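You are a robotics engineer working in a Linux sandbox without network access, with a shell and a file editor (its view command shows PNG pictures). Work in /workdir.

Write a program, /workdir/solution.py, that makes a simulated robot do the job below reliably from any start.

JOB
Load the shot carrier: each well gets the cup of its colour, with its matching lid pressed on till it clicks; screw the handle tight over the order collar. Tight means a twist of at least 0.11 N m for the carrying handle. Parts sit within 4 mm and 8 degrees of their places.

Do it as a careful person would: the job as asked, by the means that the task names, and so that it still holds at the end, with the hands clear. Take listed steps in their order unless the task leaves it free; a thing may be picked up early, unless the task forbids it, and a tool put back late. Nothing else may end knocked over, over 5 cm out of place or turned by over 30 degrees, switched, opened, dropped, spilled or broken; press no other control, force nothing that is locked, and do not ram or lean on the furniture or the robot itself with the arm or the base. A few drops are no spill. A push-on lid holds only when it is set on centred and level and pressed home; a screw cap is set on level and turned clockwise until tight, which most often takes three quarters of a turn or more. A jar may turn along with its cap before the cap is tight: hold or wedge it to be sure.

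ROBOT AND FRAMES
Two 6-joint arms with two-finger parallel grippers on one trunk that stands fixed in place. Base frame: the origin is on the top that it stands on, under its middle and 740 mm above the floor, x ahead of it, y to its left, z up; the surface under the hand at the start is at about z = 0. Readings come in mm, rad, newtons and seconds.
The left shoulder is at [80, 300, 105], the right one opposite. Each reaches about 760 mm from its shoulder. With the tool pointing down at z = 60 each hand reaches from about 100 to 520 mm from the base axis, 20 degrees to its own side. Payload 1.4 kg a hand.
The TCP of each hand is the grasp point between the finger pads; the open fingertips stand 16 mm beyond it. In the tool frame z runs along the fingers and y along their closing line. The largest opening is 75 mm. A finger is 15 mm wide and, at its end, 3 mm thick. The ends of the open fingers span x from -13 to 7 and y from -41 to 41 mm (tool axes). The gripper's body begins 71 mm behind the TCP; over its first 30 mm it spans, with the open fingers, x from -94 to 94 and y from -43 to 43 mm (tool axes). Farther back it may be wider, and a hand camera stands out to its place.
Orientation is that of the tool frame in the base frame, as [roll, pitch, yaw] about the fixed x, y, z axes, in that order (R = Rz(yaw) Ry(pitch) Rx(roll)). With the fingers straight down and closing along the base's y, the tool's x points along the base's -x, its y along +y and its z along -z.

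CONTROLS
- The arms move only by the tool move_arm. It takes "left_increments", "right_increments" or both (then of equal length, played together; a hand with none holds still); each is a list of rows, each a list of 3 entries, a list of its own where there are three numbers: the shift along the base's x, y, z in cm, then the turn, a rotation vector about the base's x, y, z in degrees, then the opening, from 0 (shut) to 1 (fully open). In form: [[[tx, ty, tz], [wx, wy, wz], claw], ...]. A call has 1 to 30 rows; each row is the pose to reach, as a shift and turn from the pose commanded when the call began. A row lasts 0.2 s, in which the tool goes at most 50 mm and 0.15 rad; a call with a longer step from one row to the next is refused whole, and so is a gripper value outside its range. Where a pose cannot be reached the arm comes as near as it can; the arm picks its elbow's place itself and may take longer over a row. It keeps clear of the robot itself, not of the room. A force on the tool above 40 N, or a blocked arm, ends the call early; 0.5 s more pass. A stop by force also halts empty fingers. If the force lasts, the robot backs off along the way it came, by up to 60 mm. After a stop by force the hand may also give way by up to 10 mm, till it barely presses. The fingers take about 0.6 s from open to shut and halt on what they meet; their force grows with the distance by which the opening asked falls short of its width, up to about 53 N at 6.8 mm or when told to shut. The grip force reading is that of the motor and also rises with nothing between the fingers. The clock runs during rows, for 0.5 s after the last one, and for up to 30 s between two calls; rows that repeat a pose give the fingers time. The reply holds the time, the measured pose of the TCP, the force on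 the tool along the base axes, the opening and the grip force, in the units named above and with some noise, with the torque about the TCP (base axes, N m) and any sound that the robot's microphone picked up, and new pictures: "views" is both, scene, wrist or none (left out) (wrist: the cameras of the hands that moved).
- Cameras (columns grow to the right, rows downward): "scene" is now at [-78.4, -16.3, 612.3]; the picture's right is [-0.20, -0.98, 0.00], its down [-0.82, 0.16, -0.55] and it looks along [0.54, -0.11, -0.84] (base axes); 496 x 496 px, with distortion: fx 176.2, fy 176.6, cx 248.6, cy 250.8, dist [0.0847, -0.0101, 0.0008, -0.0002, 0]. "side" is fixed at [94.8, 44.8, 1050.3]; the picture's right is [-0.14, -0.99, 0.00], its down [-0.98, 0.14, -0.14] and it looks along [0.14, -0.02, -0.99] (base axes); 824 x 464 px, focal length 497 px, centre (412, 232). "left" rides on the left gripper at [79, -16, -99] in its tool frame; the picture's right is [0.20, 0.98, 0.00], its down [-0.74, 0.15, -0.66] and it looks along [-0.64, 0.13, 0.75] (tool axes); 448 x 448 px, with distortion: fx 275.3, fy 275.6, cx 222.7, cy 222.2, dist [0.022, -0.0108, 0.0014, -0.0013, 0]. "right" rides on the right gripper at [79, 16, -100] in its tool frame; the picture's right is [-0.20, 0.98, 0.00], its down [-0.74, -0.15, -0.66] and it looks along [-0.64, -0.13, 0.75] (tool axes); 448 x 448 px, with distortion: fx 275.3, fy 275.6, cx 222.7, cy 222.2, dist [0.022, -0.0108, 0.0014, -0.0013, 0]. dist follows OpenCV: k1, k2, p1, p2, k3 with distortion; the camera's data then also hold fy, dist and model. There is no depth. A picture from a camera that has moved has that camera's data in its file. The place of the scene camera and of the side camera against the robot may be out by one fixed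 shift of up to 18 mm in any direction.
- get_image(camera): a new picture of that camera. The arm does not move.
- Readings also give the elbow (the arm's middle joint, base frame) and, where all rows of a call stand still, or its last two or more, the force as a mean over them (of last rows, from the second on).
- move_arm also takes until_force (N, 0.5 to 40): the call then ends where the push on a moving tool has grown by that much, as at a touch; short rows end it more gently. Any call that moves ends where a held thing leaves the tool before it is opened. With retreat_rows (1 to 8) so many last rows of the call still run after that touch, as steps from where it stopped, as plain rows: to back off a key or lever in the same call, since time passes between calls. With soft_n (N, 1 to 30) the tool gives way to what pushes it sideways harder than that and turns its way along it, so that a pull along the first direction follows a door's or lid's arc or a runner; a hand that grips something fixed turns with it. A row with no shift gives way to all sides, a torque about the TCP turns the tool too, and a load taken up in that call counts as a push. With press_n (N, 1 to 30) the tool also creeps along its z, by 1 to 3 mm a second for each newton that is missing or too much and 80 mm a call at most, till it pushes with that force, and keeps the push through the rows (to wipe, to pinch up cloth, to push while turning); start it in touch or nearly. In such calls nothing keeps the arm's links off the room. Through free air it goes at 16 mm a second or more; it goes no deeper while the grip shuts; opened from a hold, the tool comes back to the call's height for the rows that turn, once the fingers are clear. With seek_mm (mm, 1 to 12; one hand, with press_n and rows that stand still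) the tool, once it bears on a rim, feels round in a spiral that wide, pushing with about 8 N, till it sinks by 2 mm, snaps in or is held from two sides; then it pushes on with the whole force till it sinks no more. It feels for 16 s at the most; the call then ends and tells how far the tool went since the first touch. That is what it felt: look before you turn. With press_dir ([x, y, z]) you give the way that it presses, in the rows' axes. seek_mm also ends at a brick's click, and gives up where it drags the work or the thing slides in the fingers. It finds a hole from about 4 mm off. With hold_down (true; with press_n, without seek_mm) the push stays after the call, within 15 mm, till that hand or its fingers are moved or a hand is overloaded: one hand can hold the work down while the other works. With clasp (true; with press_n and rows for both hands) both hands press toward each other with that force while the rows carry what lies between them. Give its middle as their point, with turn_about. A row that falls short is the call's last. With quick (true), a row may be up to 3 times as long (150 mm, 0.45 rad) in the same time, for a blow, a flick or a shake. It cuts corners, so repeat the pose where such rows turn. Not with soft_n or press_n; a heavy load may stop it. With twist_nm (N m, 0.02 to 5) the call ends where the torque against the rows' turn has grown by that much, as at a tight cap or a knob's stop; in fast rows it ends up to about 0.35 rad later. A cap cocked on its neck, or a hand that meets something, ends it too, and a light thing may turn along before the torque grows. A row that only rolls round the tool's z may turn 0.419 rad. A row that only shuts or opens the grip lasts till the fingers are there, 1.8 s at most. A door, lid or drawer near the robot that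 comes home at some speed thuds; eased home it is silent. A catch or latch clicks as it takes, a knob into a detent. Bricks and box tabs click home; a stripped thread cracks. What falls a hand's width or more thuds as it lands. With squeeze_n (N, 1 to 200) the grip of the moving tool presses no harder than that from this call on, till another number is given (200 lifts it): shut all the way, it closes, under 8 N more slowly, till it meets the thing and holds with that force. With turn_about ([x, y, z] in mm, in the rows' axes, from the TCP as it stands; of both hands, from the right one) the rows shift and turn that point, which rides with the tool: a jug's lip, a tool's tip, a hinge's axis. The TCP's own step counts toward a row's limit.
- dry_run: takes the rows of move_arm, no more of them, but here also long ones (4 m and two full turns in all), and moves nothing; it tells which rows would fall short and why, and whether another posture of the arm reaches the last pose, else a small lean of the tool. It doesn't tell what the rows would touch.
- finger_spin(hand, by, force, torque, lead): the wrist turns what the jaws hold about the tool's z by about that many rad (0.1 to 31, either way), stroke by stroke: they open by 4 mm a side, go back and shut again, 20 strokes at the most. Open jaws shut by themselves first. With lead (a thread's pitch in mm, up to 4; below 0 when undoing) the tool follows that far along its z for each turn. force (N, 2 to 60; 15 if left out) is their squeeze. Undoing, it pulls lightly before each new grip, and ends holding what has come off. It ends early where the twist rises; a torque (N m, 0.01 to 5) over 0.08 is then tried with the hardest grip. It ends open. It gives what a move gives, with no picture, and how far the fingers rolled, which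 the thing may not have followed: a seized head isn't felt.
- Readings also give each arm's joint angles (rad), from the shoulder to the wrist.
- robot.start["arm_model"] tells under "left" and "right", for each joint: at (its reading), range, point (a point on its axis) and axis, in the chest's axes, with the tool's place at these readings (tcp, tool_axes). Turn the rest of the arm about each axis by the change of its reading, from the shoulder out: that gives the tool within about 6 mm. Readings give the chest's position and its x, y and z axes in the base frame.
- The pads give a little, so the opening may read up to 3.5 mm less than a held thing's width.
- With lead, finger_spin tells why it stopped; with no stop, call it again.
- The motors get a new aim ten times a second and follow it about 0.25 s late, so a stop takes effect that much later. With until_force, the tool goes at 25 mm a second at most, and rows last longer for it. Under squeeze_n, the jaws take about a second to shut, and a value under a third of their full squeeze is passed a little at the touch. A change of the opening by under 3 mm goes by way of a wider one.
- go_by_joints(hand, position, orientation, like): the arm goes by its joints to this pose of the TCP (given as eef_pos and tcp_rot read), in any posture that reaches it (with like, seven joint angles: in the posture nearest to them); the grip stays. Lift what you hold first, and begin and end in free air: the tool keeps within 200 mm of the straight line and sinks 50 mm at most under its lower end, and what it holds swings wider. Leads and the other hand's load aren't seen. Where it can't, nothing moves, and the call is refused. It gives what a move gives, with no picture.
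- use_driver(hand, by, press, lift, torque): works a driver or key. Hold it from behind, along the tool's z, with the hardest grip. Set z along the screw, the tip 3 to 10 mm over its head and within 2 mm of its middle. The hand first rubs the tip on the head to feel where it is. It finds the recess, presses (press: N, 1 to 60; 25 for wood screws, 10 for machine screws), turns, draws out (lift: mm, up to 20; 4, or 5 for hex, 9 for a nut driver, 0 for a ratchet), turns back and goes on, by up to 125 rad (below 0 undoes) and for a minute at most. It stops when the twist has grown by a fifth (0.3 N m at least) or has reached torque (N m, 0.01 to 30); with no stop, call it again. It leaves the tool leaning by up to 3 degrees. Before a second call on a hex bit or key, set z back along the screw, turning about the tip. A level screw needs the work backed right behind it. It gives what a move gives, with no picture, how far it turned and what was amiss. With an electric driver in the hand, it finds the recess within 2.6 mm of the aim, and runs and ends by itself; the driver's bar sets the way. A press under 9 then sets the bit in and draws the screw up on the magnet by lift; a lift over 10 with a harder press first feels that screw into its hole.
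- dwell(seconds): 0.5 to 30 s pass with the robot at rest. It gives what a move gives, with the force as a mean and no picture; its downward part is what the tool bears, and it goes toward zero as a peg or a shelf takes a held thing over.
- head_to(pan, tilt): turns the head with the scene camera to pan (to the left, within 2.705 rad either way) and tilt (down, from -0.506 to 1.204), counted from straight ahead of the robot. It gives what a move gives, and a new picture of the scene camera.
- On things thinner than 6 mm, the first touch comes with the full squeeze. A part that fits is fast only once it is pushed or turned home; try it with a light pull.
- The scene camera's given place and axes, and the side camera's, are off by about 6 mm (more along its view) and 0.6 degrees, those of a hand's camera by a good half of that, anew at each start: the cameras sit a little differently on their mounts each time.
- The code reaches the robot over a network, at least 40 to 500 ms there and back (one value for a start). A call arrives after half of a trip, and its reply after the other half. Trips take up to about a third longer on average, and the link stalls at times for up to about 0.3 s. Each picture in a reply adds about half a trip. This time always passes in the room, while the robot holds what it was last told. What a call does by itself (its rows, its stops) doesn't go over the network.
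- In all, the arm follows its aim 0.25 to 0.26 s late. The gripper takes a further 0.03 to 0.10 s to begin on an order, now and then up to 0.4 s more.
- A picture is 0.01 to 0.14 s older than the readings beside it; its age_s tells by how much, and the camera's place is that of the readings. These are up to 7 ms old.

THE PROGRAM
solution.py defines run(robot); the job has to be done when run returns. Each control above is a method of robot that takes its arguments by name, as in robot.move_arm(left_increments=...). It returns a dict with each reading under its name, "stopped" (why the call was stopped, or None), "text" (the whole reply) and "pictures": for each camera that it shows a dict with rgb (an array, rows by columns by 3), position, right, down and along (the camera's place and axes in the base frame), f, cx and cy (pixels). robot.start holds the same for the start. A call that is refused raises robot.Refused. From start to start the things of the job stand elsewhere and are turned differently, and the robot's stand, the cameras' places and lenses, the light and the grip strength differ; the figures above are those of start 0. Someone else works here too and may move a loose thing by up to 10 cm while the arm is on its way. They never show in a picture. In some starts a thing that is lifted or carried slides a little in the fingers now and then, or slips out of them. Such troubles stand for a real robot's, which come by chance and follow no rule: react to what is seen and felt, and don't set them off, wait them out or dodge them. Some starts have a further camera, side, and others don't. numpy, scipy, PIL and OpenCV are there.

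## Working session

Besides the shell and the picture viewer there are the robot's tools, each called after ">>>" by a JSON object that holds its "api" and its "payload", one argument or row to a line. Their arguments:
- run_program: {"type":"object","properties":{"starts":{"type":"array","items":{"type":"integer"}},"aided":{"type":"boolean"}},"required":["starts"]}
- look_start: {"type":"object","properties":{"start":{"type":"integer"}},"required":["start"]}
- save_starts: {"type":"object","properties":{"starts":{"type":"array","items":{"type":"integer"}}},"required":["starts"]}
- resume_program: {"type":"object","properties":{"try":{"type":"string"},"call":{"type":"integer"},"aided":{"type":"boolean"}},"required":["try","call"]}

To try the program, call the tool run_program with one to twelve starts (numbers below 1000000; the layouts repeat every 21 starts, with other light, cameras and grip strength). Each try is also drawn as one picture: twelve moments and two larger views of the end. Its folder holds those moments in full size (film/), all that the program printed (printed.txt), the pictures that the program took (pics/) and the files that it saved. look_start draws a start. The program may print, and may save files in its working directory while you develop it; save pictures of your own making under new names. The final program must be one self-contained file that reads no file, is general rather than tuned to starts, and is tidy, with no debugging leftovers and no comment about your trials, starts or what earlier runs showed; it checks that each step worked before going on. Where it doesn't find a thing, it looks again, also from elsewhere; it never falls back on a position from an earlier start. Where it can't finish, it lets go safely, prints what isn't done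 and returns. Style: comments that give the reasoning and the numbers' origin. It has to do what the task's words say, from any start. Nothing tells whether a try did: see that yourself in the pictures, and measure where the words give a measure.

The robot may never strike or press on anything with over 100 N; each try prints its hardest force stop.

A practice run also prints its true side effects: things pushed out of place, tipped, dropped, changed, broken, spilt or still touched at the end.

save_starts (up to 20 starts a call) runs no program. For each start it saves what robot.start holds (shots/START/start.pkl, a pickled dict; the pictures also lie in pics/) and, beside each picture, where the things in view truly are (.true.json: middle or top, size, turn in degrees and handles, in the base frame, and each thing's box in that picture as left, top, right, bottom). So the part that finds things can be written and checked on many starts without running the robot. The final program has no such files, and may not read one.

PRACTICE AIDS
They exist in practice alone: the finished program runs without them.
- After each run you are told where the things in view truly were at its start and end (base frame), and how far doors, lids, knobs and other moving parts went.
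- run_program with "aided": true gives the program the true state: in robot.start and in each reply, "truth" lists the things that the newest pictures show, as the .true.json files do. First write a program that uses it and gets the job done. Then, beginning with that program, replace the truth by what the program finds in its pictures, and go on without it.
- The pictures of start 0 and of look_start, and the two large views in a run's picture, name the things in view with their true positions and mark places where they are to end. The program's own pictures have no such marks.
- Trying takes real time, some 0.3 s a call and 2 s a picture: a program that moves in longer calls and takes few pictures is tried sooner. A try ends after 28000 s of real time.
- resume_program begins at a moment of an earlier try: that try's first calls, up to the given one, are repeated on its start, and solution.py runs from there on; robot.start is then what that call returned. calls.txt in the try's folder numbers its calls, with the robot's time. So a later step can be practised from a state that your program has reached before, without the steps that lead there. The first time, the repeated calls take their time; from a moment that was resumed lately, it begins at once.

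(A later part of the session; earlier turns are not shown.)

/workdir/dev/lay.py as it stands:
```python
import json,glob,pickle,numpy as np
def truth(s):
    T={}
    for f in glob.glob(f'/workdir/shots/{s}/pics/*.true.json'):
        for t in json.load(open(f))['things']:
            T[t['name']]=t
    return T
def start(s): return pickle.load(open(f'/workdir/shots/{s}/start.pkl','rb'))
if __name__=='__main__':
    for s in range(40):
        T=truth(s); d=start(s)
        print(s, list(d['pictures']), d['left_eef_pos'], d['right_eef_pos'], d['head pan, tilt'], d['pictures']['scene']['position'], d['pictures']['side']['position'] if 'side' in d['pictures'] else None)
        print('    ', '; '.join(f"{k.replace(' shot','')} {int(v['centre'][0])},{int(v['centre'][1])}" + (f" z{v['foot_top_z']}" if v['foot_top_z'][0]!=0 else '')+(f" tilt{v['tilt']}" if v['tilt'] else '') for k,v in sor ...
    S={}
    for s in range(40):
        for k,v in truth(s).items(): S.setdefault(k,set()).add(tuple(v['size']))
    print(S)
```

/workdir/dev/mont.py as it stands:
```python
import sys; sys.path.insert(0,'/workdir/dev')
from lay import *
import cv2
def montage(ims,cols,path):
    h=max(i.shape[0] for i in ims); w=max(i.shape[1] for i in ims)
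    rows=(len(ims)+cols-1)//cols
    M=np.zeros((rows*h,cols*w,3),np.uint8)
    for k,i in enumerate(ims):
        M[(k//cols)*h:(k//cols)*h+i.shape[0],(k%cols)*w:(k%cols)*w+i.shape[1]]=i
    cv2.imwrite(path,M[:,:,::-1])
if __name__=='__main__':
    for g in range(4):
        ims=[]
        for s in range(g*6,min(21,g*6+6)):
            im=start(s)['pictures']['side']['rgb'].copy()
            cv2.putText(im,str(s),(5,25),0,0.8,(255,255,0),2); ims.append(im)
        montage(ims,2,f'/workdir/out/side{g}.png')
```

View /workdir/out/side0.png

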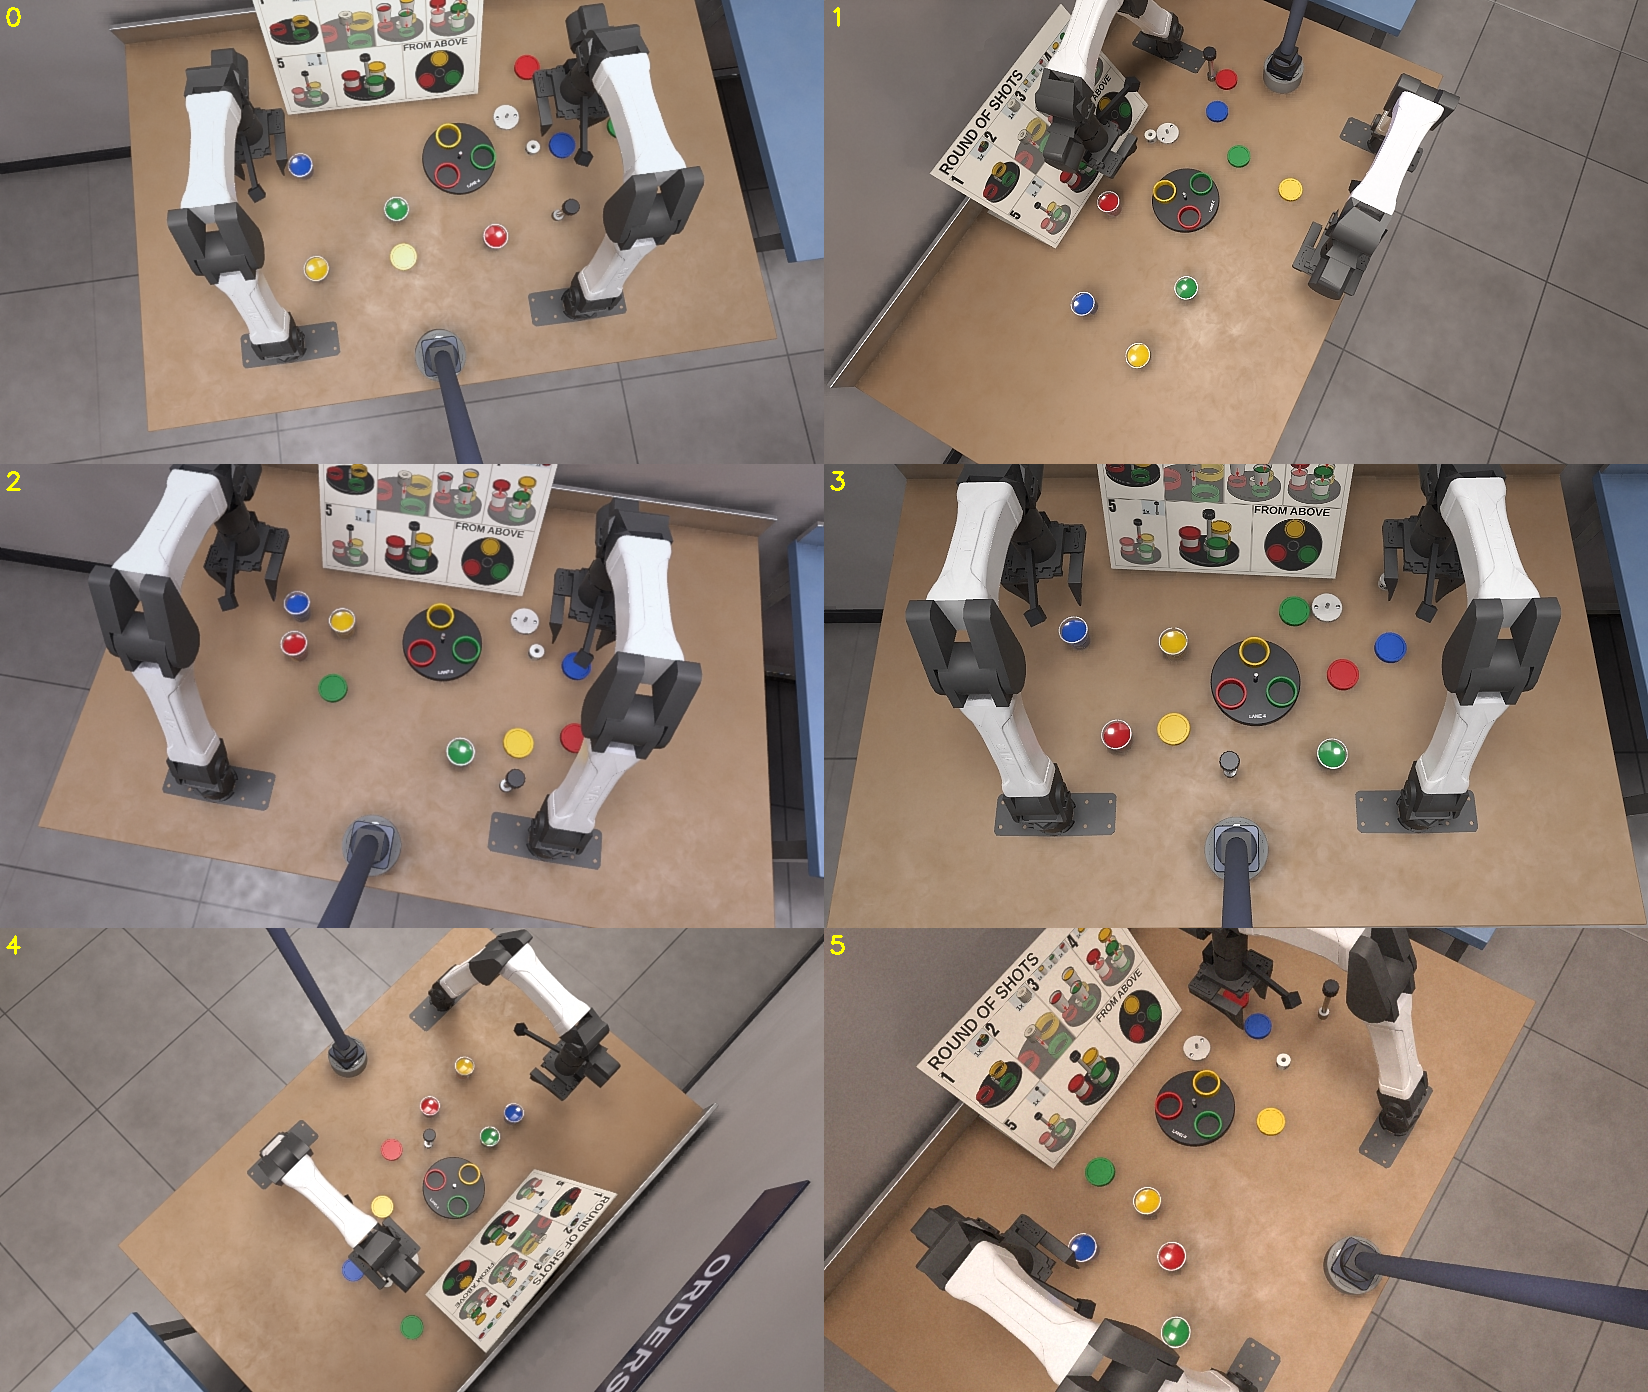

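```bash
cd /workdir; cat > dev/kin.py <<'E'
import numpy as np
from scipy.spatial.transform import Rotation as Rot
SIDE={'left':1.0,'right':-1.0}
L_UP,L_FORE,FORE_OFF,L_W,L_T,T_OFF=264.0,252.2,0.2401,74.0,166.3,44.0
QLO=np.array([-2.583,-1.536,0.035,-1.536,0.035,-2.059]); QHI=np.array([3.019,2.059,3.054,1.536,3.107,2.059])
def Rx(a): c,s=np.cos(a),np.sin(a); return np.array([[1,0,0],[0,c,-s],[0,s,c]])
def Ry(a): c,s=np.cos(a),np.sin(a); return np.array([[c,0,s],[0,1,0],[-s,0,c]])
def Rz(a): c,s=np.cos(a),np.sin(a); return np.array([[c,-s,0],[s,c,0],[0,0,1]])
def fk(hand,q,full=False):
    s=SIDE[hand]
    R=Rz(-s*q[0]); sh=np.array([60,300*s,105.0])+R@[20,0,0]
    el=sh+R@Ry(q[1])@[0,0,L_UP]
    w4=el+R@Ry(q[1]+q[2]-FORE_OFF)@[0,0,L_FORE]
    R=R@Ry(q[1]+q[2]+q[3]); w5=w4+R@[0,0,L_W]
    R=R@Rx(-s*(q[4]-np.pi/2))@Rz(-s*q[5])
    p=w5+R@[T_OFF,0,L_T]
    return (p,R,sh,el,w4,w5) if full else (p,R)
def ik(hand,p,R):
    s=SIDE[hand]
    w5=p-R@[T_OFF,0,L_T]-[60,300*s,105.0]
    az=np.arctan2(w5[1],w5[0]); M=Rz(-az)@R
    phi=np.arctan2(M[0,2],M[2,2])%(2*np.pi); b=-np.arcsin(np.clip(M[1,2],-1,1)); c=np.arctan2(M[1,0],M[1,1])
    r=np.hypot(w5[0],w5[1])-20-L_W*np.sin(phi); h=w5[2]-L_W*np.cos(phi)
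    d=(r*r+h*h-L_UP**2-L_FORE**2)/(2*L_UP*L_FORE)
    if abs(d)>1: return None
    e=np.arccos(d); q1=np.arctan2(r,h)-np.arctan2(L_FORE*np.sin(e),L_UP+L_FORE*d)
    return np.array([-s*az,q1,e+FORE_OFF,phi-q1-e-FORE_OFF,np.pi/2-s*b,-s*c])
def margin(q): return -1 if q is None else min((q-QLO).min(),(QHI-q).min())
def q6(r,hand): return np.delete(np.array(r[hand+'_joint angles']),2)
def pose(r,hand): return np.array(r[hand+'_eef_pos']),Rot.from_euler('xyz',r[hand+'_tcp_rot']).as_matrix()
def tool(yaw,tilt):
    """yaw: direction in which the camera looks; tilt: fingers lean forward by this"""
    return Rz(yaw)@Ry(np.pi-tilt)
E
cat > dev/t1.py <<'E'
from kin import *
from lay import *
np.set_printoptions(precision=3,suppress=True,linewidth=200)
for s in (0,1,8):
    d=start(s)
    for h in SIDE:
        m=d['arm_model'][h]; q=np.delete(m['at'],2)
        p,R=fk(h,q); print(p-[0,0,105]-m['tcp'],np.abs(R-np.array(m['tool_axes']).T).max(),np.abs(R-np.array(m['tool_axes'])).max(),ik(h,p,R)-q, p-pose(d,h)[0])
# reach table: min tilt needed
for z in (5,35,60,90,120,150,180):
    row=[]
    for r in range(150,800,40):
        ok=[t for t in range(-40,91,2) if margin(ik('right',np.array([60+r,-300,z]),tool(0,np.radians(t))))>0.03]
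        row.append(f"{r}:{ok[0]}..{ok[-1]}" if ok else f"{r}:-")
    print(z,' '.join(row))
for s in range(21):
    T=truth(s)
    print(s,' '.join(f"{k.replace(' shot ','').replace('carrying ','').replace('order ','').replace('shot ','')}:{np.hypot(v['centre'][0]-60,v['centre'][1]-300):.0f}/{np.hypot(v['centre'][0]-60,v['centre'][1]+300):.0f}" for k,v in sorted(T.items()) if 'blue' not in k and 'leaf' not in k))
E
cd dev; python3 t1.py
```

```text
[-0.034  0.012 -0.091] 0.00011513013626909558 0.023428645622932155 [-0. -0.  0. -0.  0. -0.] [-0.034 -0.188  0.009]
[-0.054 -0.011  0.003] 8.313997710636765e-05 0.06079687054142548 [-0. -0.  0. -0.  0. -0.] [-0.154  0.089 -0.197]
[-0.011  0.017 -0.024] 0.00011962217006936723 0.07823204886596005 [ 0. -0.  0. -0.  0.  0.] [-0.011 -0.083 -0.124]
[ 0.014 -0.033 -0.052] 0.00010381566815559698 0.04909975081451288 [-0. -0.  0. -0.  0. -0.] [ 0.114 -0.033 -0.052]
[ 0.02   0.04  -0.048] 0.0002740442625761251 0.030726338597234226 [-0. -0.  0. -0.  0. -0.] [-0.08  -0.06  -0.048]
[-0.008 -0.025 -0.074] 0.0001278712219181094 0.046065950847749906 [ 0.  0.  0. -0.  0.  0.] [ 0.192 -0.225 -0.174]
5 150:-40..48 190:-40..48 230:-40..52 270:-34..58 310:-28..66 350:-20..76 390:-14..78 430:-6..80 470:0..84 510:10..88 550:20..90 590:28..90 630:38..90 670:48..90 710:58..90 750:72..90 790:-
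35 150:-40..50 190:-40..58 230:-36..58 270:-28..62 310:-22..70 350:-16..80 390:-10..82 430:-4..84 470:4..88 510:12..90 550:22..90 590:30..90 630:40..90 670:48..90 710:60..90 750:74..90 790:-
60 150:-40..54 190:-36..62 230:-30..66 270:-24..68 310:-18..74 350:-12..84 390:-8..86 430:0..88 470:6..90 510:14..90 550:24..90 590:32..90 630:42..90 670:50..90 710:62..90 750:74..90 790:-
90 150:-30..56 190:-26..66 230:-22..74 270:-18..74 310:-12..80 350:-8..90 390:-2..90 430:4..90 470:10..90 510:18..90 550:26..90 590:36..90 630:44..90 670:52..90 710:64..90 750:76..90 790:-
120 150:-16..60 190:-16..70 230:-14..82 270:-10..82 310:-6..86 350:-2..90 390:2..90 430:8..90 470:14..90 510:22..90 550:30..90 590:38..90 630:46..90 670:56..90 710:66..90 750:78..90 790:-
150 150:-4..66 190:-6..74 230:-6..86 270:-4..88 310:0..90 350:2..90 390:6..90 430:12..90 470:18..90 510:26..90 550:34..90 590:42..90 630:50..90 670:58..90 710:68..90 750:82..90 790:-
180 150:8..70 190:4..78 230:4..90 270:4..90 310:6..90 350:8..90 390:12..90 430:16..90 470:22..90 510:30..90 550:38..90 590:46..90 630:54..90 670:62..90 710:72..90 750:84..90 790:-
0 handle:620/188 greencup:350/422 greenlid:848/401 collar:659/344 redcup:472/221 redlid:789/528 carrier:527/393 yellowcup:163/540 yellowlid:294/375
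1 handle:461/143 greencup:592/647 greenlid:354/362 collar:568/265 redcup:669/463 redlid:423/178 carrier:501/432 yellowcup:754/783 yellowlid:261/503
2 handle:526/116 greencup:443/213 greenlid:271/483 collar:652/357 redcup:289/584 redlid:667/198 carrier:498/417 yellowcup:376/551 yellowlid:558/179
3 handle:299/317 greencup:467/168 greenlid:548/410 collar:719/420 redcup:162/511 redlid:547/264 carrier:405/348 yellowcup:347/498 yellowlid:241/430
4 handle:409/378 greencup:413/530 greenlid:866/545 collar:767/422 redcup:320/397 redlid:443/282 carrier:522/449 yellowcup:218/519 yellowlid:591/293
5 handle:766/271 greencup:148/578 greenlid:476/588 collar:637/253 redcup:260/509 redlid:782/420 carrier:536/399 yellowcup:370/508 yellowlid:507/250
6 handle:433/553 greencup:156/444 greenlid:806/438 collar:673/431 redcup:334/583 redlid:653/179 carrier:368/368 yellowcup:196/522 yellowlid:533/234
7 handle:549/233 greencup:463/182 greenlid:473/530 collar:440/393 redcup:410/615 redlid:561/333 carrier:247/483 yellowcup:406/329 yellowlid:629/176
8 handle:436/164 greencup:375/429 greenlid:420/275 collar:474/345 redcup:366/742 redlid:207/402 carrier:419/566 yellowcup:269/590 yellowlid:216/459
9 handle:463/490 greencup:356/513 greenlid:778/520 collar:498/550 redcup:424/640 redlid:527/174 carrier:283/359 yellowcup:460/373 yellowlid:521/449
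10 handle:587/512 greencup:269/515 greenlid:659/211 collar:535/241 redcup:374/566 redlid:402/215 carrier:443/418 yellowcup:251/412 yellowlid:592/319
11 handle:669/492 greencup:554/513 greenlid:962/669 collar:788/327 redcup:447/476 redlid:785/373 carrier:533/318 yellowcup:238/391 yellowlid:694/252
12 handle:297/420 greencup:410/525 greenlid:749/225 collar:621/419 redcup:167/465 redlid:486/142 carrier:487/327 yellowcup:364/239 yellowlid:806/378
13 handle:518/191 greencup:611/304 greenlid:623/183 collar:811/518 redcup:268/407 redlid:767/289 carrier:429/462 yellowcup:240/689 yellowlid:327/306
14 handle:583/360 greencup:394/286 greenlid:283/531 collar:409/369 redcup:275/392 redlid:610/182 carrier:500/492 yellowcup:156/550 yellowlid:521/281
15 handle:735/474 greencup:242/541 greenlid:530/274 collar:569/396 redcup:303/440 redlid:479/217 carrier:459/473 yellowcup:460/647 yellowlid:230/397
16 handle:388/277 greencup:299/425 greenlid:411/335 collar:632/377 redcup:429/534 redlid:689/251 carrier:513/438 yellowcup:243/631 yellowlid:598/287
17 handle:772/432 greencup:372/458 greenlid:703/443 collar:551/391 redcup:475/567 redlid:702/259 carrier:454/243 yellowcup:214/650 yellowlid:567/479
18 handle:628/342 greencup:217/403 greenlid:185/525 collar:363/467 redcup:127/683 redlid:427/211 carrier:350/601 yellowcup:159/614 yellowlid:714/552
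19 handle:758/425 greencup:147/585 greenlid:217/444 collar:682/467 redcup:453/643 redlid:368/339 carrier:489/445 yellowcup:254/712 yellowlid:569/227
20 handle:436/670 greencup:148/591 greenlid:658/448 collar:297/351 redcup:585/498 redlid:570/154 carrier:447/376 yellowcup:326/612 yellowlid:574/274
```

```bash
cd /workdir; cat > dev/rec.py <<'E'
import pickle, time as _time
class Rec:
    """records every call (development only)"""
    def __init__(s,robot):
        s._r=robot; s.start=robot.start; s.Refused=robot.Refused; s.n=0
        s._f=open('log.pkl','wb'); s._put(('start',{},robot.start,None)); s.tag=None
    def _put(s,x): pickle.dump(x,s._f); s._f.flush()
    def __getattr__(s,name):
        fn=getattr(s._r,name)
        def call(**kw):
            r=fn(**kw); s.n+=1; s._put((name,kw,r,s.tag)); return r
        return call
E
cat > dev/x1.py <<'E'
np.set_printoptions(precision=2,suppress=True,linewidth=200)
class Arm:
    def __init__(s,robot,hand):
        s.robot,s.hand=robot,hand; s.r=robot.start; s.p,s.R=pose(s.r,hand); s.claw=1.0
    def meas(s): return pose(s.r,s.hand)
    def joints(s,p,R):
        s.r=s.robot.go_by_joints(hand=s.hand,position=list(map(float,p)),orientation=Rot.from_matrix(R).as_euler('xyz').tolist()); s.p,s.R=np.array(p,float),R; return s.r
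    def go(s,p=None,R=None,claw=None,step=30,hold=0,**kw):
        p=s.p if p is None else np.array(p,float); R=s.R if R is None else R
        if claw is not None: s.claw=claw
        d=p-s.p; w=Rot.from_matrix(R@s.R.T).as_rotvec()
        n=int(max(1,np.ceil(np.linalg.norm(d)/step),np.ceil(np.linalg.norm(w)/0.12)))
        rows=[[(d*k/n/10).tolist(),np.degrees(w*k/n).tolist(),s.claw] for k in list(range(1,n+1))+[n]*hold]
        s.r=s.robot.move_arm(**{s.hand+'_increments':rows},**kw); s.p,s.R=p,R
        return s.r
    def rep(s,tag=''):
        p,R=s.meas(); q=ik(s.hand,s.p,s.R)
        print(tag,s.hand,'t',s.r['t'],'cmd',s.p,'err',p-s.p,np.degrees(Rot.from_matrix(R@s.R.T).as_rotvec()),'dq(mrad)',1000*(ik(s.hand,p,R)-q) if q is not None else None,'F',s.r[s.hand+'_force'],s.r[s.hand+'_grip_width'],s.r['stopped'])
def run(robot):
    robot=Rec(robot)
    L,Rr=Arm(robot,'left'),Arm(robot,'right')
    t0=_time.time()
    print(Rr.go()['text']); Rr.rep('zero')
    def view(a,target,dist,tilt,dyaw=0):
        target=np.array(target,float); yaw=np.arctan2(target[1]-300*SIDE[a.hand],target[0]-60)+np.radians(dyaw)
        R=tool(yaw,np.radians(tilt)); p=target-R@np.array(dist,float)
        print('margin',margin(ik(a.hand,p,R)),p)
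        a.go(p,R,views='wrist'); a.rep()
    print(Rr.joints([380,-300,170],tool(0,np.radians(15)))['text']); Rr.rep('gbj')
    L.joints([380,300,170],tool(0,np.radians(15))); L.rep('gbj')
    Rr.go(); Rr.rep('zero')
    view(L,[644,41,133],[-60,0,230],85)
    view(L,[301,46,30],[0,0,90],20)
    view(L,[301,46,30],[0,0,55],10)
    view(L,[301,46,30],[0,0,65],60)
    view(L,[207,45,10],[0,0,90],10)
    view(L,[207,45,10],[0,0,40],10)
    view(L,[207,45,10],[0,0,50],50)
    L.go(L.p+[0,0,100]); L.go([380,300,170],tool(0,np.radians(15)))
    view(Rr,[402,-263,10],[0,0,90],10)
    view(Rr,[402,-263,10],[0,0,45],0)
    view(Rr,[402,-263,10],[0,0,110],10)
    view(Rr,[400,-102,10],[0,0,120],15)
    view(Rr,[400,-102,10],[10,0,80],5)
    view(Rr,[400,-102,10],[0,0,110],40)
    Rr.go(Rr.p+[0,0,70])
    view(Rr,[248,-291,60],[-20,0,90],5)
    view(Rr,[248,-291,60],[-20,0,90],5,60)
    r=robot.head_to(pan=0,tilt=1.1); print(r['text'])
    print(r['truth'])
    print(_time.time()-t0)
E
cat dev/kin.py dev/rec.py dev/x1.py > solution.py
```

```text
(no output)
```

>>> {"api": "run_program", "payload": {
  "starts": [0],
  "aided": true
}}

```text
start 0: the program ran to its end; ended at 37 s after 23 calls; force stops 1, the hardest at 40 N; side effects: none; picture: runs/004_start0/film.png
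truly, at the start (base frame, mm): shot carrier middle [400.0, -102.0, 25.0], turned -70.0 degrees; green shot cup middle [301.0, 46.0, 26.0], turned 18.0 degrees; yellow shot cup middle [203.0, 221.0, 26.0], turned -10.0 degrees; red shot cup middle [218.0, -145.0, 26.0], turned 55.0 degrees; order collar middle [402.0, -263.0, 10.0], turned -35.0 degrees; green shot lid middle [426.0, -465.0, 6.0], turned -27.0 degrees; yellow shot lid middle [207.0, 45.0, 6.0], turned -46.0 degrees; red shot lid middle [588.0, -286.0, 6.0], turned 3.0 degrees; carrying handle middle [248.0, -291.0, 52.0], turned 93.0 degrees; blue shot cup middle [420.0, 230.0, 26.0], turned -90.0 degrees; blue shot lid middle [400.0, -330.0, 6.0], turned -90.0 degrees; leaflet middle [644.0, 41.0, 133.0], turned -91.0 degrees
truly, at the end (base frame, mm): shot carrier middle [400.0, -102.0, 25.0], turned -70.0 degrees; green shot cup middle [243.0, -18.0, 26.0], turned 21.0 degrees; yellow shot cup middle [203.0, 221.0, 26.0], turned -10.0 degrees; red shot cup middle [218.0, -145.0, 26.0], turned 55.0 degrees; order collar middle [402.0, -263.0, 10.0], turned -35.0 degrees; green shot lid middle [426.0, -465.0, 6.0], turned -27.0 degrees; yellow shot lid middle [207.0, 45.0, 6.0], turned -46.0 degrees; red shot lid middle [588.0, -286.0, 6.0], turned 3.0 degrees; carrying handle middle [248.0, -291.0, 52.0], turned 93.0 degrees; blue shot cup middle [420.0, 230.0, 26.0], turned -90.0 degrees; blue shot lid middle [400.0, -330.0, 6.0], turned -90.0 degrees; leaflet middle [644.0, 41.0, 133.0], turned -91.0 degrees
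.68   2.06   4.55] F [-3.2, -0.1, -3.8] 75.0 None
t: 37.0
left_eef_pos: [380.4, 308.6, 176.1]
left_tcp_rot: [3.119, 0.138, -3.126]
left_force: [-1.1, -0.9, -0.8]
left_wrist_torque: [0.02, -0.05, -0.01]
left_grip_width: 75.0
left_grip_force: 0.1
left_joint angles: [-0.016, 0.251, 0.0, 1.321, 1.429, 1.593, 0.0]
left_elbow: [145.8, 301.0, 360.9]
right_eef_pos: [238.6, -316.1, 149.3]
right_tcp_rot: [-3.133, 0.089, -2.052]
right_force: [0.1, 0.3, -0.7]
right_wrist_torque: [-0.08, -0.03, 0.01]
right_grip_width: 75.0
right_grip_force: 0.1
right_joint angles: [0.054, -0.318, 0.0, 1.983, 1.424, 1.499, -1.031]
right_elbow: [-2.0, -303.0, 355.9]
chest position: [-0.2, -0.2, 105.1]
chest axes: [[1.0, 0.0, 0.0], [0.0, 1.0, 0.0], [0.0, 0.0, 1.0]]
head pan, tilt: [0.002, 1.1]
stops so far: 1, the hardest at 40 N
[{'name': 'shot carrier', 'centre': [400.0, -102.0, 25.0], 'size': [158.0, 158.0, 49.0], 'yaw': -70.0, 'tilt': 0, 'foot_top_z': [0.0, 49.0]}, {'name': 'green shot cup', 'centre': [243.0, -18.0, 26.0], 'size': [50.0, 50.0, 52.0], 'yaw': 21.0, 'tilt': 0, 'foot_top_z': [0.0, 52.0]}, {'name': 'yellow shot cup', 'centre': [203.0, 221.0, 26.0], 'size': [50.0, 50.0, 52.0], 'yaw': -10.0, 'tilt': 0, 'foot_top_z': [0.0, 52.0]}, {'name': 'red shot cup', 'centre': [218.0, -145.0, 26.0], 'size': [50.0, 50.0, 52.0], 'yaw': 55.0, 'tilt': 0, 'foot_top_z': [0.0, 52.0]}, {'name': 'order collar', 'centre': [402.0, -263.0, 10.0], 'size': [28.0, 27.0, 20.0], 'yaw': -35.0, 'tilt': 0, 'foot_top_z': [0.0, 20.0]}, {'name': 'green shot lid', 'centre': [426.0, -465.0, 6.0], 'size': [56.0, 56.0, 11.0], 'yaw': -27.0, 'tilt': 0, 'foot_top_z': [0.0, 11.0]}, {'name': 'yellow shot lid', 'centre': [207.0, 45.0, 6.0], 'size': [56.0, 56.0, 11.0], 'yaw': -46.0, 'tilt': 0, 'foot_top_z': [0.0, 11.0]}, {'name': 'red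 shot lid', 'centre': [588.0, -286.0, 6.0], 'size': [56.0, 56.0, 11.0], 'yaw': 3.0, 'tilt': 0, 'foot_top_z': [0.0, 11.0]}, {'name': 'carrying handle', 'centre': [248.0, -291.0, 52.0], 'size': [32.0, 32.0, 104.0], 'yaw': 93.0, 'tilt': 0, 'foot_top_z': [0.0, 104.0]}, {'name': 'blue shot cup', 'centre': [420.0, 230.0, 26.0], 'size': [50.0, 50.0, 52.0], 'yaw': -90.0, 'tilt': 0, 'foot_top_z': [0.0, 52.0]}, {'name': 'blue shot lid', 'centre': [400.0, -330.0, 6.0], 'size': [56.0, 56.0, 11.0], 'yaw': -90.0, 'tilt': 0, 'foot_top_z': [0.0, 11.0]}, {'name': 'leaflet', 'centre': [644.0, 41.0, 133.0], 'size': [420.0, 193.0, 265.0], 'yaw': -91.0, 'tilt': 0, 'foot_top_z': [0.0, 265.0]}]
23.201555967330933
```

```bash
cd /workdir; ls runs/004_start0 runs/004_start0/pics; grep -v -E "^(left_|right_|chest|head|\[\{)" runs/004_start0/printed.txt | cut -c1-260; head -c 600 runs/004_start0/calls.txt
```

```text
runs/004_start0:
calls.txt
film
film.png
log.pkl
pics
printed.txt
solution.py

runs/004_start0/pics:
000_left.json
000_left.png
000_right.json
000_right.png
000_scene.json
000_scene.png
000_side.json
000_side.png
005_left.json
005_left.png
007_left.json
007_left.png
008_left.json
008_left.png
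009_left.json
009_left.png
011_left.json
011_left.png
012_left.json
012_left.png
013_left.json
013_left.png
017_right.json
017_right.png
019_right.json
019_right.png
020_right.json
020_right.png
021_right.json
021_right.png
022_right.json
022_right.png
024_right.json
024_right.png
026_right.json
026_right.png
028_right.json
028_right.png
029_scene.json
029_scene.png
t: 0.8
right joints allow a turn about the tool's z of: [2.094, -2.094]
zero right t 0.8 cmd [ 398.5 -296.6  126.2] err [0.  0.2 0.1] [ 0.    0.06 -0.01] dq(mrad) [ 0.49  1.09 -1.8   1.71 -0.03  0.67] F [0.4, 0.9, 0.2] 75.0 None
t: 1.8
gbj right t 1.8 cmd [ 380. -300.  170.] err [1.8 0.5 1.4] [ 0.2  -0.3  -0.15] dq(mrad) [-0.29  3.04 -8.66  0.41 -2.72  3.19] F [5.3, 1.2, 1.4] 75.0 None
gbj left t 2.8 cmd [380. 300. 170.] err [-2.8 -0.6  2.6] [-0.09  0.39  0.07] dq(mrad) [ 1.05 -2.41 -8.29 17.5  -0.93  2.56] F [5.1, -1.6, 2.2] 75.0 None
zero right t 3.6 cmd [ 380. -300.  170.] err [1.8 0.6 1.2] [ 0.09 -0.3  -0.18] dq(mrad) [ 1.06  2.9  -7.7  -0.41 -0.36  4.49] F [1.0, 0.2, 0.3] 75.0 None
margin 0.2933055902106174 [429.77 136.01  93.27]
 left t 6.5 cmd [429.77 136.01  93.27] err [-1.57 10.79  7.43] [0.83 4.18 1.6 ] dq(mrad) [ -24.1  -123.39  -38.61  234.79    1.88   15.78] F [0.8, -0.4, -0.9] 75.0 stopped in row 11 (left hand): the force on the tool passed its limit at 40 N (the readings are 
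margin 0.6078692731755773 [279.81  68.33 114.57]
 left t 9.2 cmd [279.81  68.33 114.57] err [-0.71 13.87  5.23] [4.1  2.11 1.75] dq(mrad) [-15.94  30.22 -61.71 108.73  26.5    6.86] F [-0.9, 0.9, 0.6] 75.0 None
margin 0.501387180960378 [294.43  52.93  84.16]
 left t 10.2 cmd [294.43  52.93  84.16] err [-1.53 12.37  5.74] [4.04 1.96 1.11] dq(mrad) [-10.5   29.61 -58.04 103.1   25.15   5.54] F [-3.6, 6.4, -2.4] 75.0 None
margin 0.2409946593428116 [262.25  86.84  62.5 ]
 left t 12.4 cmd [262.25  86.84  62.5 ] err [-1.35 13.06  4.7 ] [4.04 3.59 2.25] dq(mrad) [-17.6  -20.75 -84.17 199.24  20.38   8.38] F [1.4, -3.4, 1.5] 75.0 None
margin 0.4827478138215566 [199.19  58.54  98.63]
 left t 14.8 cmd [199.19  58.54  98.63] err [-3.09 11.36  4.47] [4.53 1.17 0.99] dq(mrad) [  1.24  28.37 -43.99  94.52  24.08  15.44] F [-1.8, 5.1, -2.7] 75.0 None
margin 0.6769940069521676 [203.53  51.02  49.39]
 left t 15.9 cmd [203.53  51.02  49.39] err [-2.53 10.38  7.31] [4.43 1.11 1.11] dq(mrad) [  1.04  24.49 -54.18 106.63  24.28  17.22] F [0.7, 0.9, 2.7] 75.0 None
margin 0.2553649874703634 [187.87  78.18  42.14]
 left t 17.8 cmd [187.87  78.18  42.14] err [-0.17 10.62  6.26] [7.53 3.45 2.72] dq(mrad) [   6.14   63.71 -135.21  216.15   47.49   27.92] F [-0.6, -1.8, 0.4] 75.0 None
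margin 0.4572663148463718 [ 386.46 -264.68   98.63]
 right t 23.0 cmd [ 386.46 -264.68   98.63] err [ 2.04 -1.42  2.57] [ 0.25 -0.4  -0.32] dq(mrad) [-6.72 -0.51 -9.6   2.64 -3.69 -0.54] F [-3.5, -1.2, -0.3] 75.0 None
margin 0.38444021074254464 [ 402. -263.   55.]
 right t 24.1 cmd [ 402. -263.   55.] err [ 1.  -0.8  1. ] [ 0.13 -0.39 -0.3 ] dq(mrad) [-3.58 -3.92  0.57 -3.65 -1.58  1.59] F [-1.7, -0.1, 1.6] 75.0 None
margin 0.3827583554614229 [ 383.01 -265.05  118.33]
 right t 25.3 cmd [ 383.01 -265.05  118.33] err [ 4.09  0.55 -0.03] [ 0.27 -0.57 -0.03] dq(mrad) [-1.47  6.08 -7.3  -9.24 -3.65 -0.29] F [-4.2, -2.0, -3.6] 75.0 None
margin 0.42722693920104904 [ 373.16 -117.63  125.91]
 right t 27.1 cmd [ 373.16 -117.63  125.91] err [ 0.74 -0.07  0.89] [ 0.26 -0.06 -0.05] dq(mrad) [-2.84 -0.56 -2.55 -0.09 -3.88 -1.05] F [6.8, 3.5, 2.9] 75.0 None
margin 0.25404774659124496 [ 402.58 -100.5    90.57]
 right t 28.2 cmd [ 402.58 -100.5    90.57] err [ 1.52 -0.2   1.53] [ 0.13 -0.17 -0.21] dq(mrad) [-2.62  1.73 -9.16  3.7  -0.3   1.13] F [-10.8, -4.9, -4.2] 75.0 None
margin 0.7796629275912985 [ 338.9  -137.58   94.26]
 right t 30.0 cmd [ 338.9  -137.58   94.26] err [2.3  1.18 1.44] [ 0.4  -0.03 -0.05] dq(mrad) [-3.87  6.4  -8.65 -1.62 -6.38  1.43] F [3.2, 0.7, 0.8] 75.0 None
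margin 0.1469253565421198 [ 220.26 -292.33  147.91]
 right t 33.3 cmd [ 220.26 -292.33  147.91] err [4.04 1.13 3.49] [-0.   -0.79 -0.65] dq(mrad) [  3.8    5.04 -18.46  -0.29   2.11  14.97] F [0.7, 1.5, 1.1] 75.0 None
margin 0.10623116462127191 [ 235.28 -315.68  147.91]
 right t 35.7 cmd [ 235.28 -315.68  147.91] err [ 3.22 -0.32  1.39] [-0.09 -0.38 -0.34] dq(mrad) [ -1.39   7.38 -10.57  -3.68   2.06   4.55] F [-3.2, -0.1, -3.8] 75.0 None
t: 37.0
stops so far: 1, the hardest at 40 N
23.201555967330933
1 0.8 s move_arm
2 1.8 s go_by_joints
3 2.8 s go_by_joints
4 3.6 s move_arm
5 6.5 s move_arm
6 9.2 s move_arm
7 10.2 s move_arm
8 12.4 s move_arm
9 14.8 s move_arm
10 15.9 s move_arm
11 17.8 s move_arm
12 19.2 s move_arm
13 21.8 s move_arm
14 23.0 s move_arm
15 24.1 s move_arm
16 25.3 s move_arm
17 27.1 s move_arm
18 28.2 s move_arm
19 30.0 s move_arm
20 31.3 s move_arm
21 33.3 s move_arm
22 35.7 s move_arm
23 37.0 s head_to
```

View /workdir/runs/004_start0/film.png

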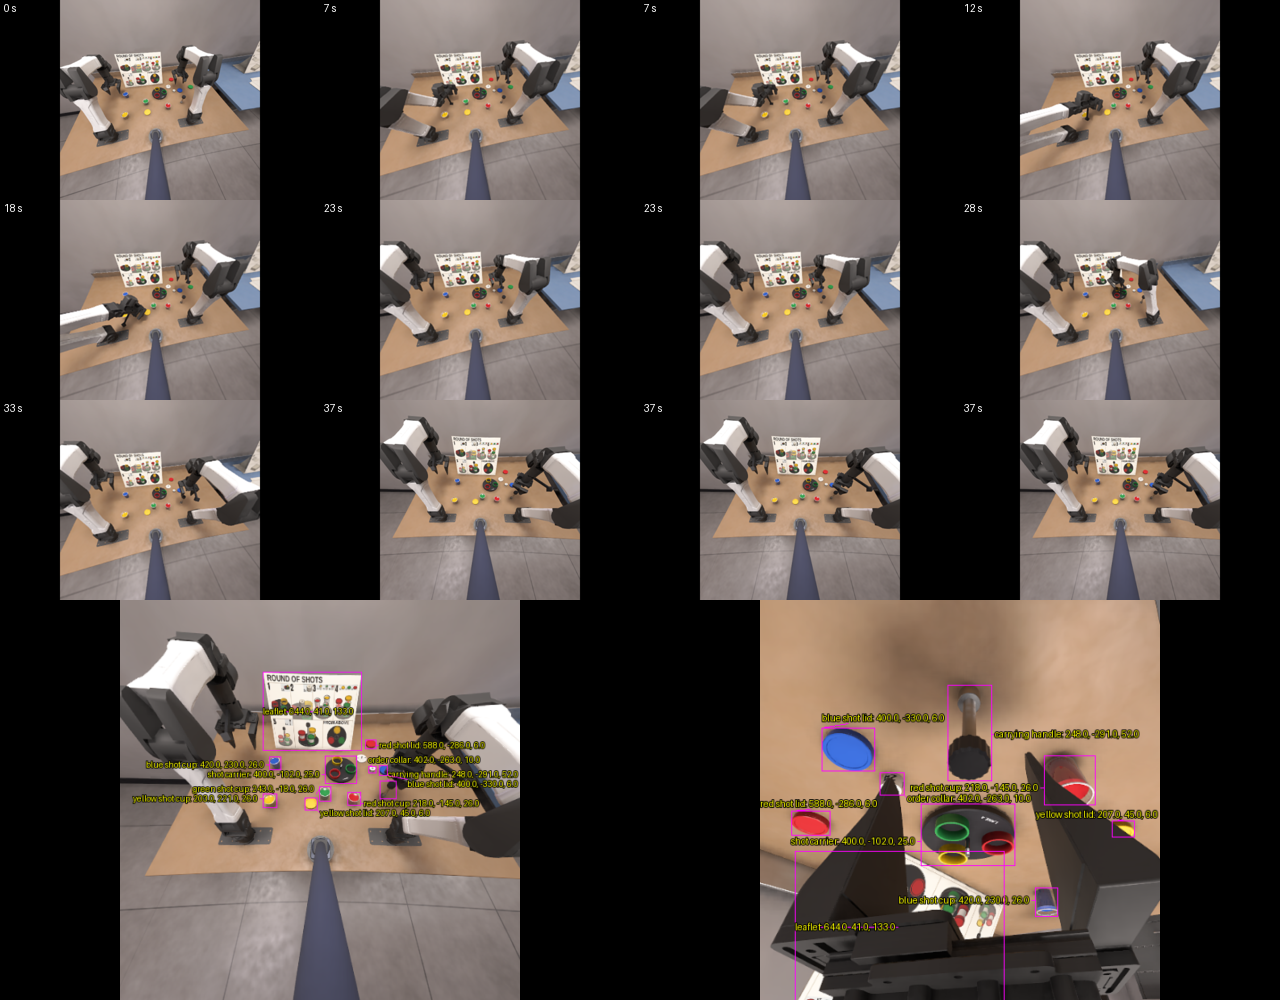

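```bash
cd /workdir; cat > dev/util.py <<'E'
import sys; sys.path.insert(0,'/workdir/dev')
import pickle,glob,cv2,numpy as np
from mont import montage
from lay import truth,start
np.set_printoptions(precision=2,suppress=True,linewidth=200)
def rundir(n): return glob.glob(f'/workdir/runs/{int(n):03d}_*')[0]
def load(n):
    out=[]
    with open(rundir(n)+'/log.pkl','rb') as f:
        while True:
            try: out.append(pickle.load(f))
            except EOFError: break
    return out
def pics(n,cams=('left','right')):
    return [(i,c,p,e[2]) for i,e in enumerate(load(n)) for c,p in (e[2].get('pictures') or {}).items() if c in cams]
def lab(im,t):
    im=im.copy(); cv2.putText(im,str(t),(4,18),0,0.55,(255,255,0),2); return im
E
cd dev; python3 -c "
from util import *
P=pics(4)[2:]
print(load(4)[5][2]['stopped'])
montage([lab(p['rgb'],i) for i,c,p,r in P],4,'/workdir/out/a.png')"
```

```text
stopped in row 11 (left hand): the force on the tool passed its limit at 40 N (the readings are from after the stop); the commanded pose is now the measured one
```

View /workdir/out/a.png

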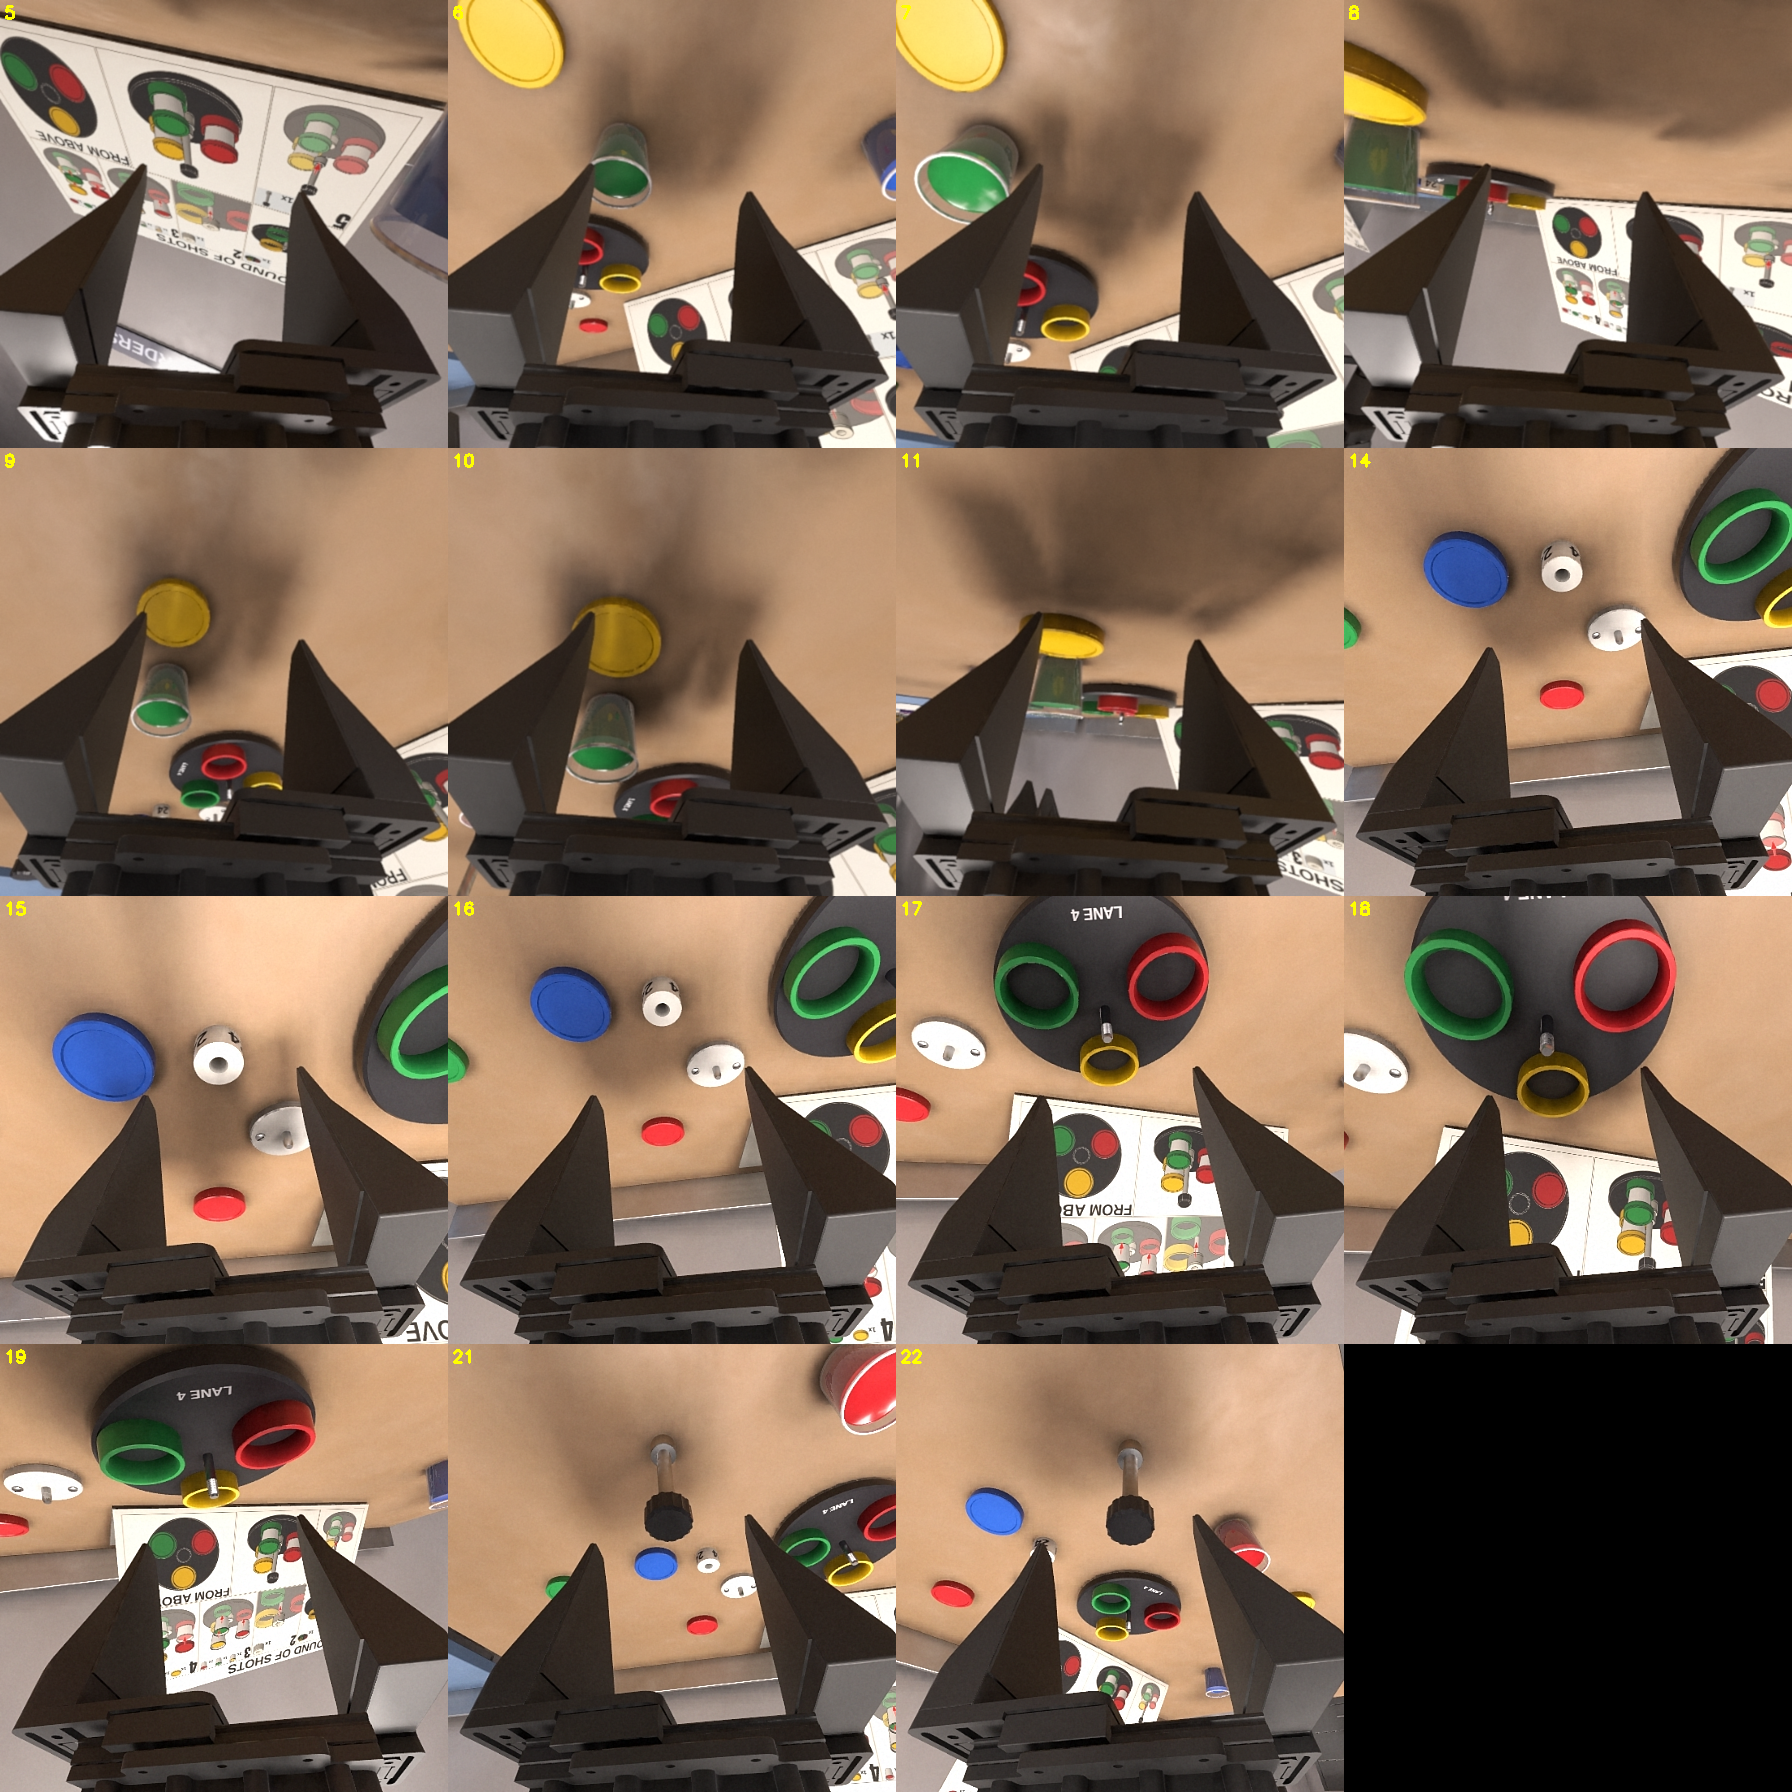

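```bash
cd /workdir/dev; cat >> util.py <<'E'
def crop(im,cx,cy,half,out=448,flip=False):
    M=np.array([[2*half/out,0,cx-half],[0,2*half/out,cy-half]],float)
    o=cv2.warpAffine(im,M,(out,out),flags=cv2.INTER_CUBIC|cv2.WARP_INVERSE_MAP)
    return o[::-1,::-1].copy() if flip else o
E
python3 -c "
from util import *
P={i:p['rgb'] for i,c,p,r in pics(4)[2:]}
montage([crop(P[5],230,130,200,500,1),crop(P[18],200,120,110,500,1),crop(P[19],200,90,115,500,1),crop(P[15],218,160,40,500,1),crop(P[22],234,150,62,500,1),crop(P[7],70,170,60,500,1),crop(P[11],170,220,65,500,1),crop(P[10],160,290,55,500,1),crop(P[15],104,160,60,500,1)],3,'/workdir/out/a.png')"
```

```text
(no output)
```

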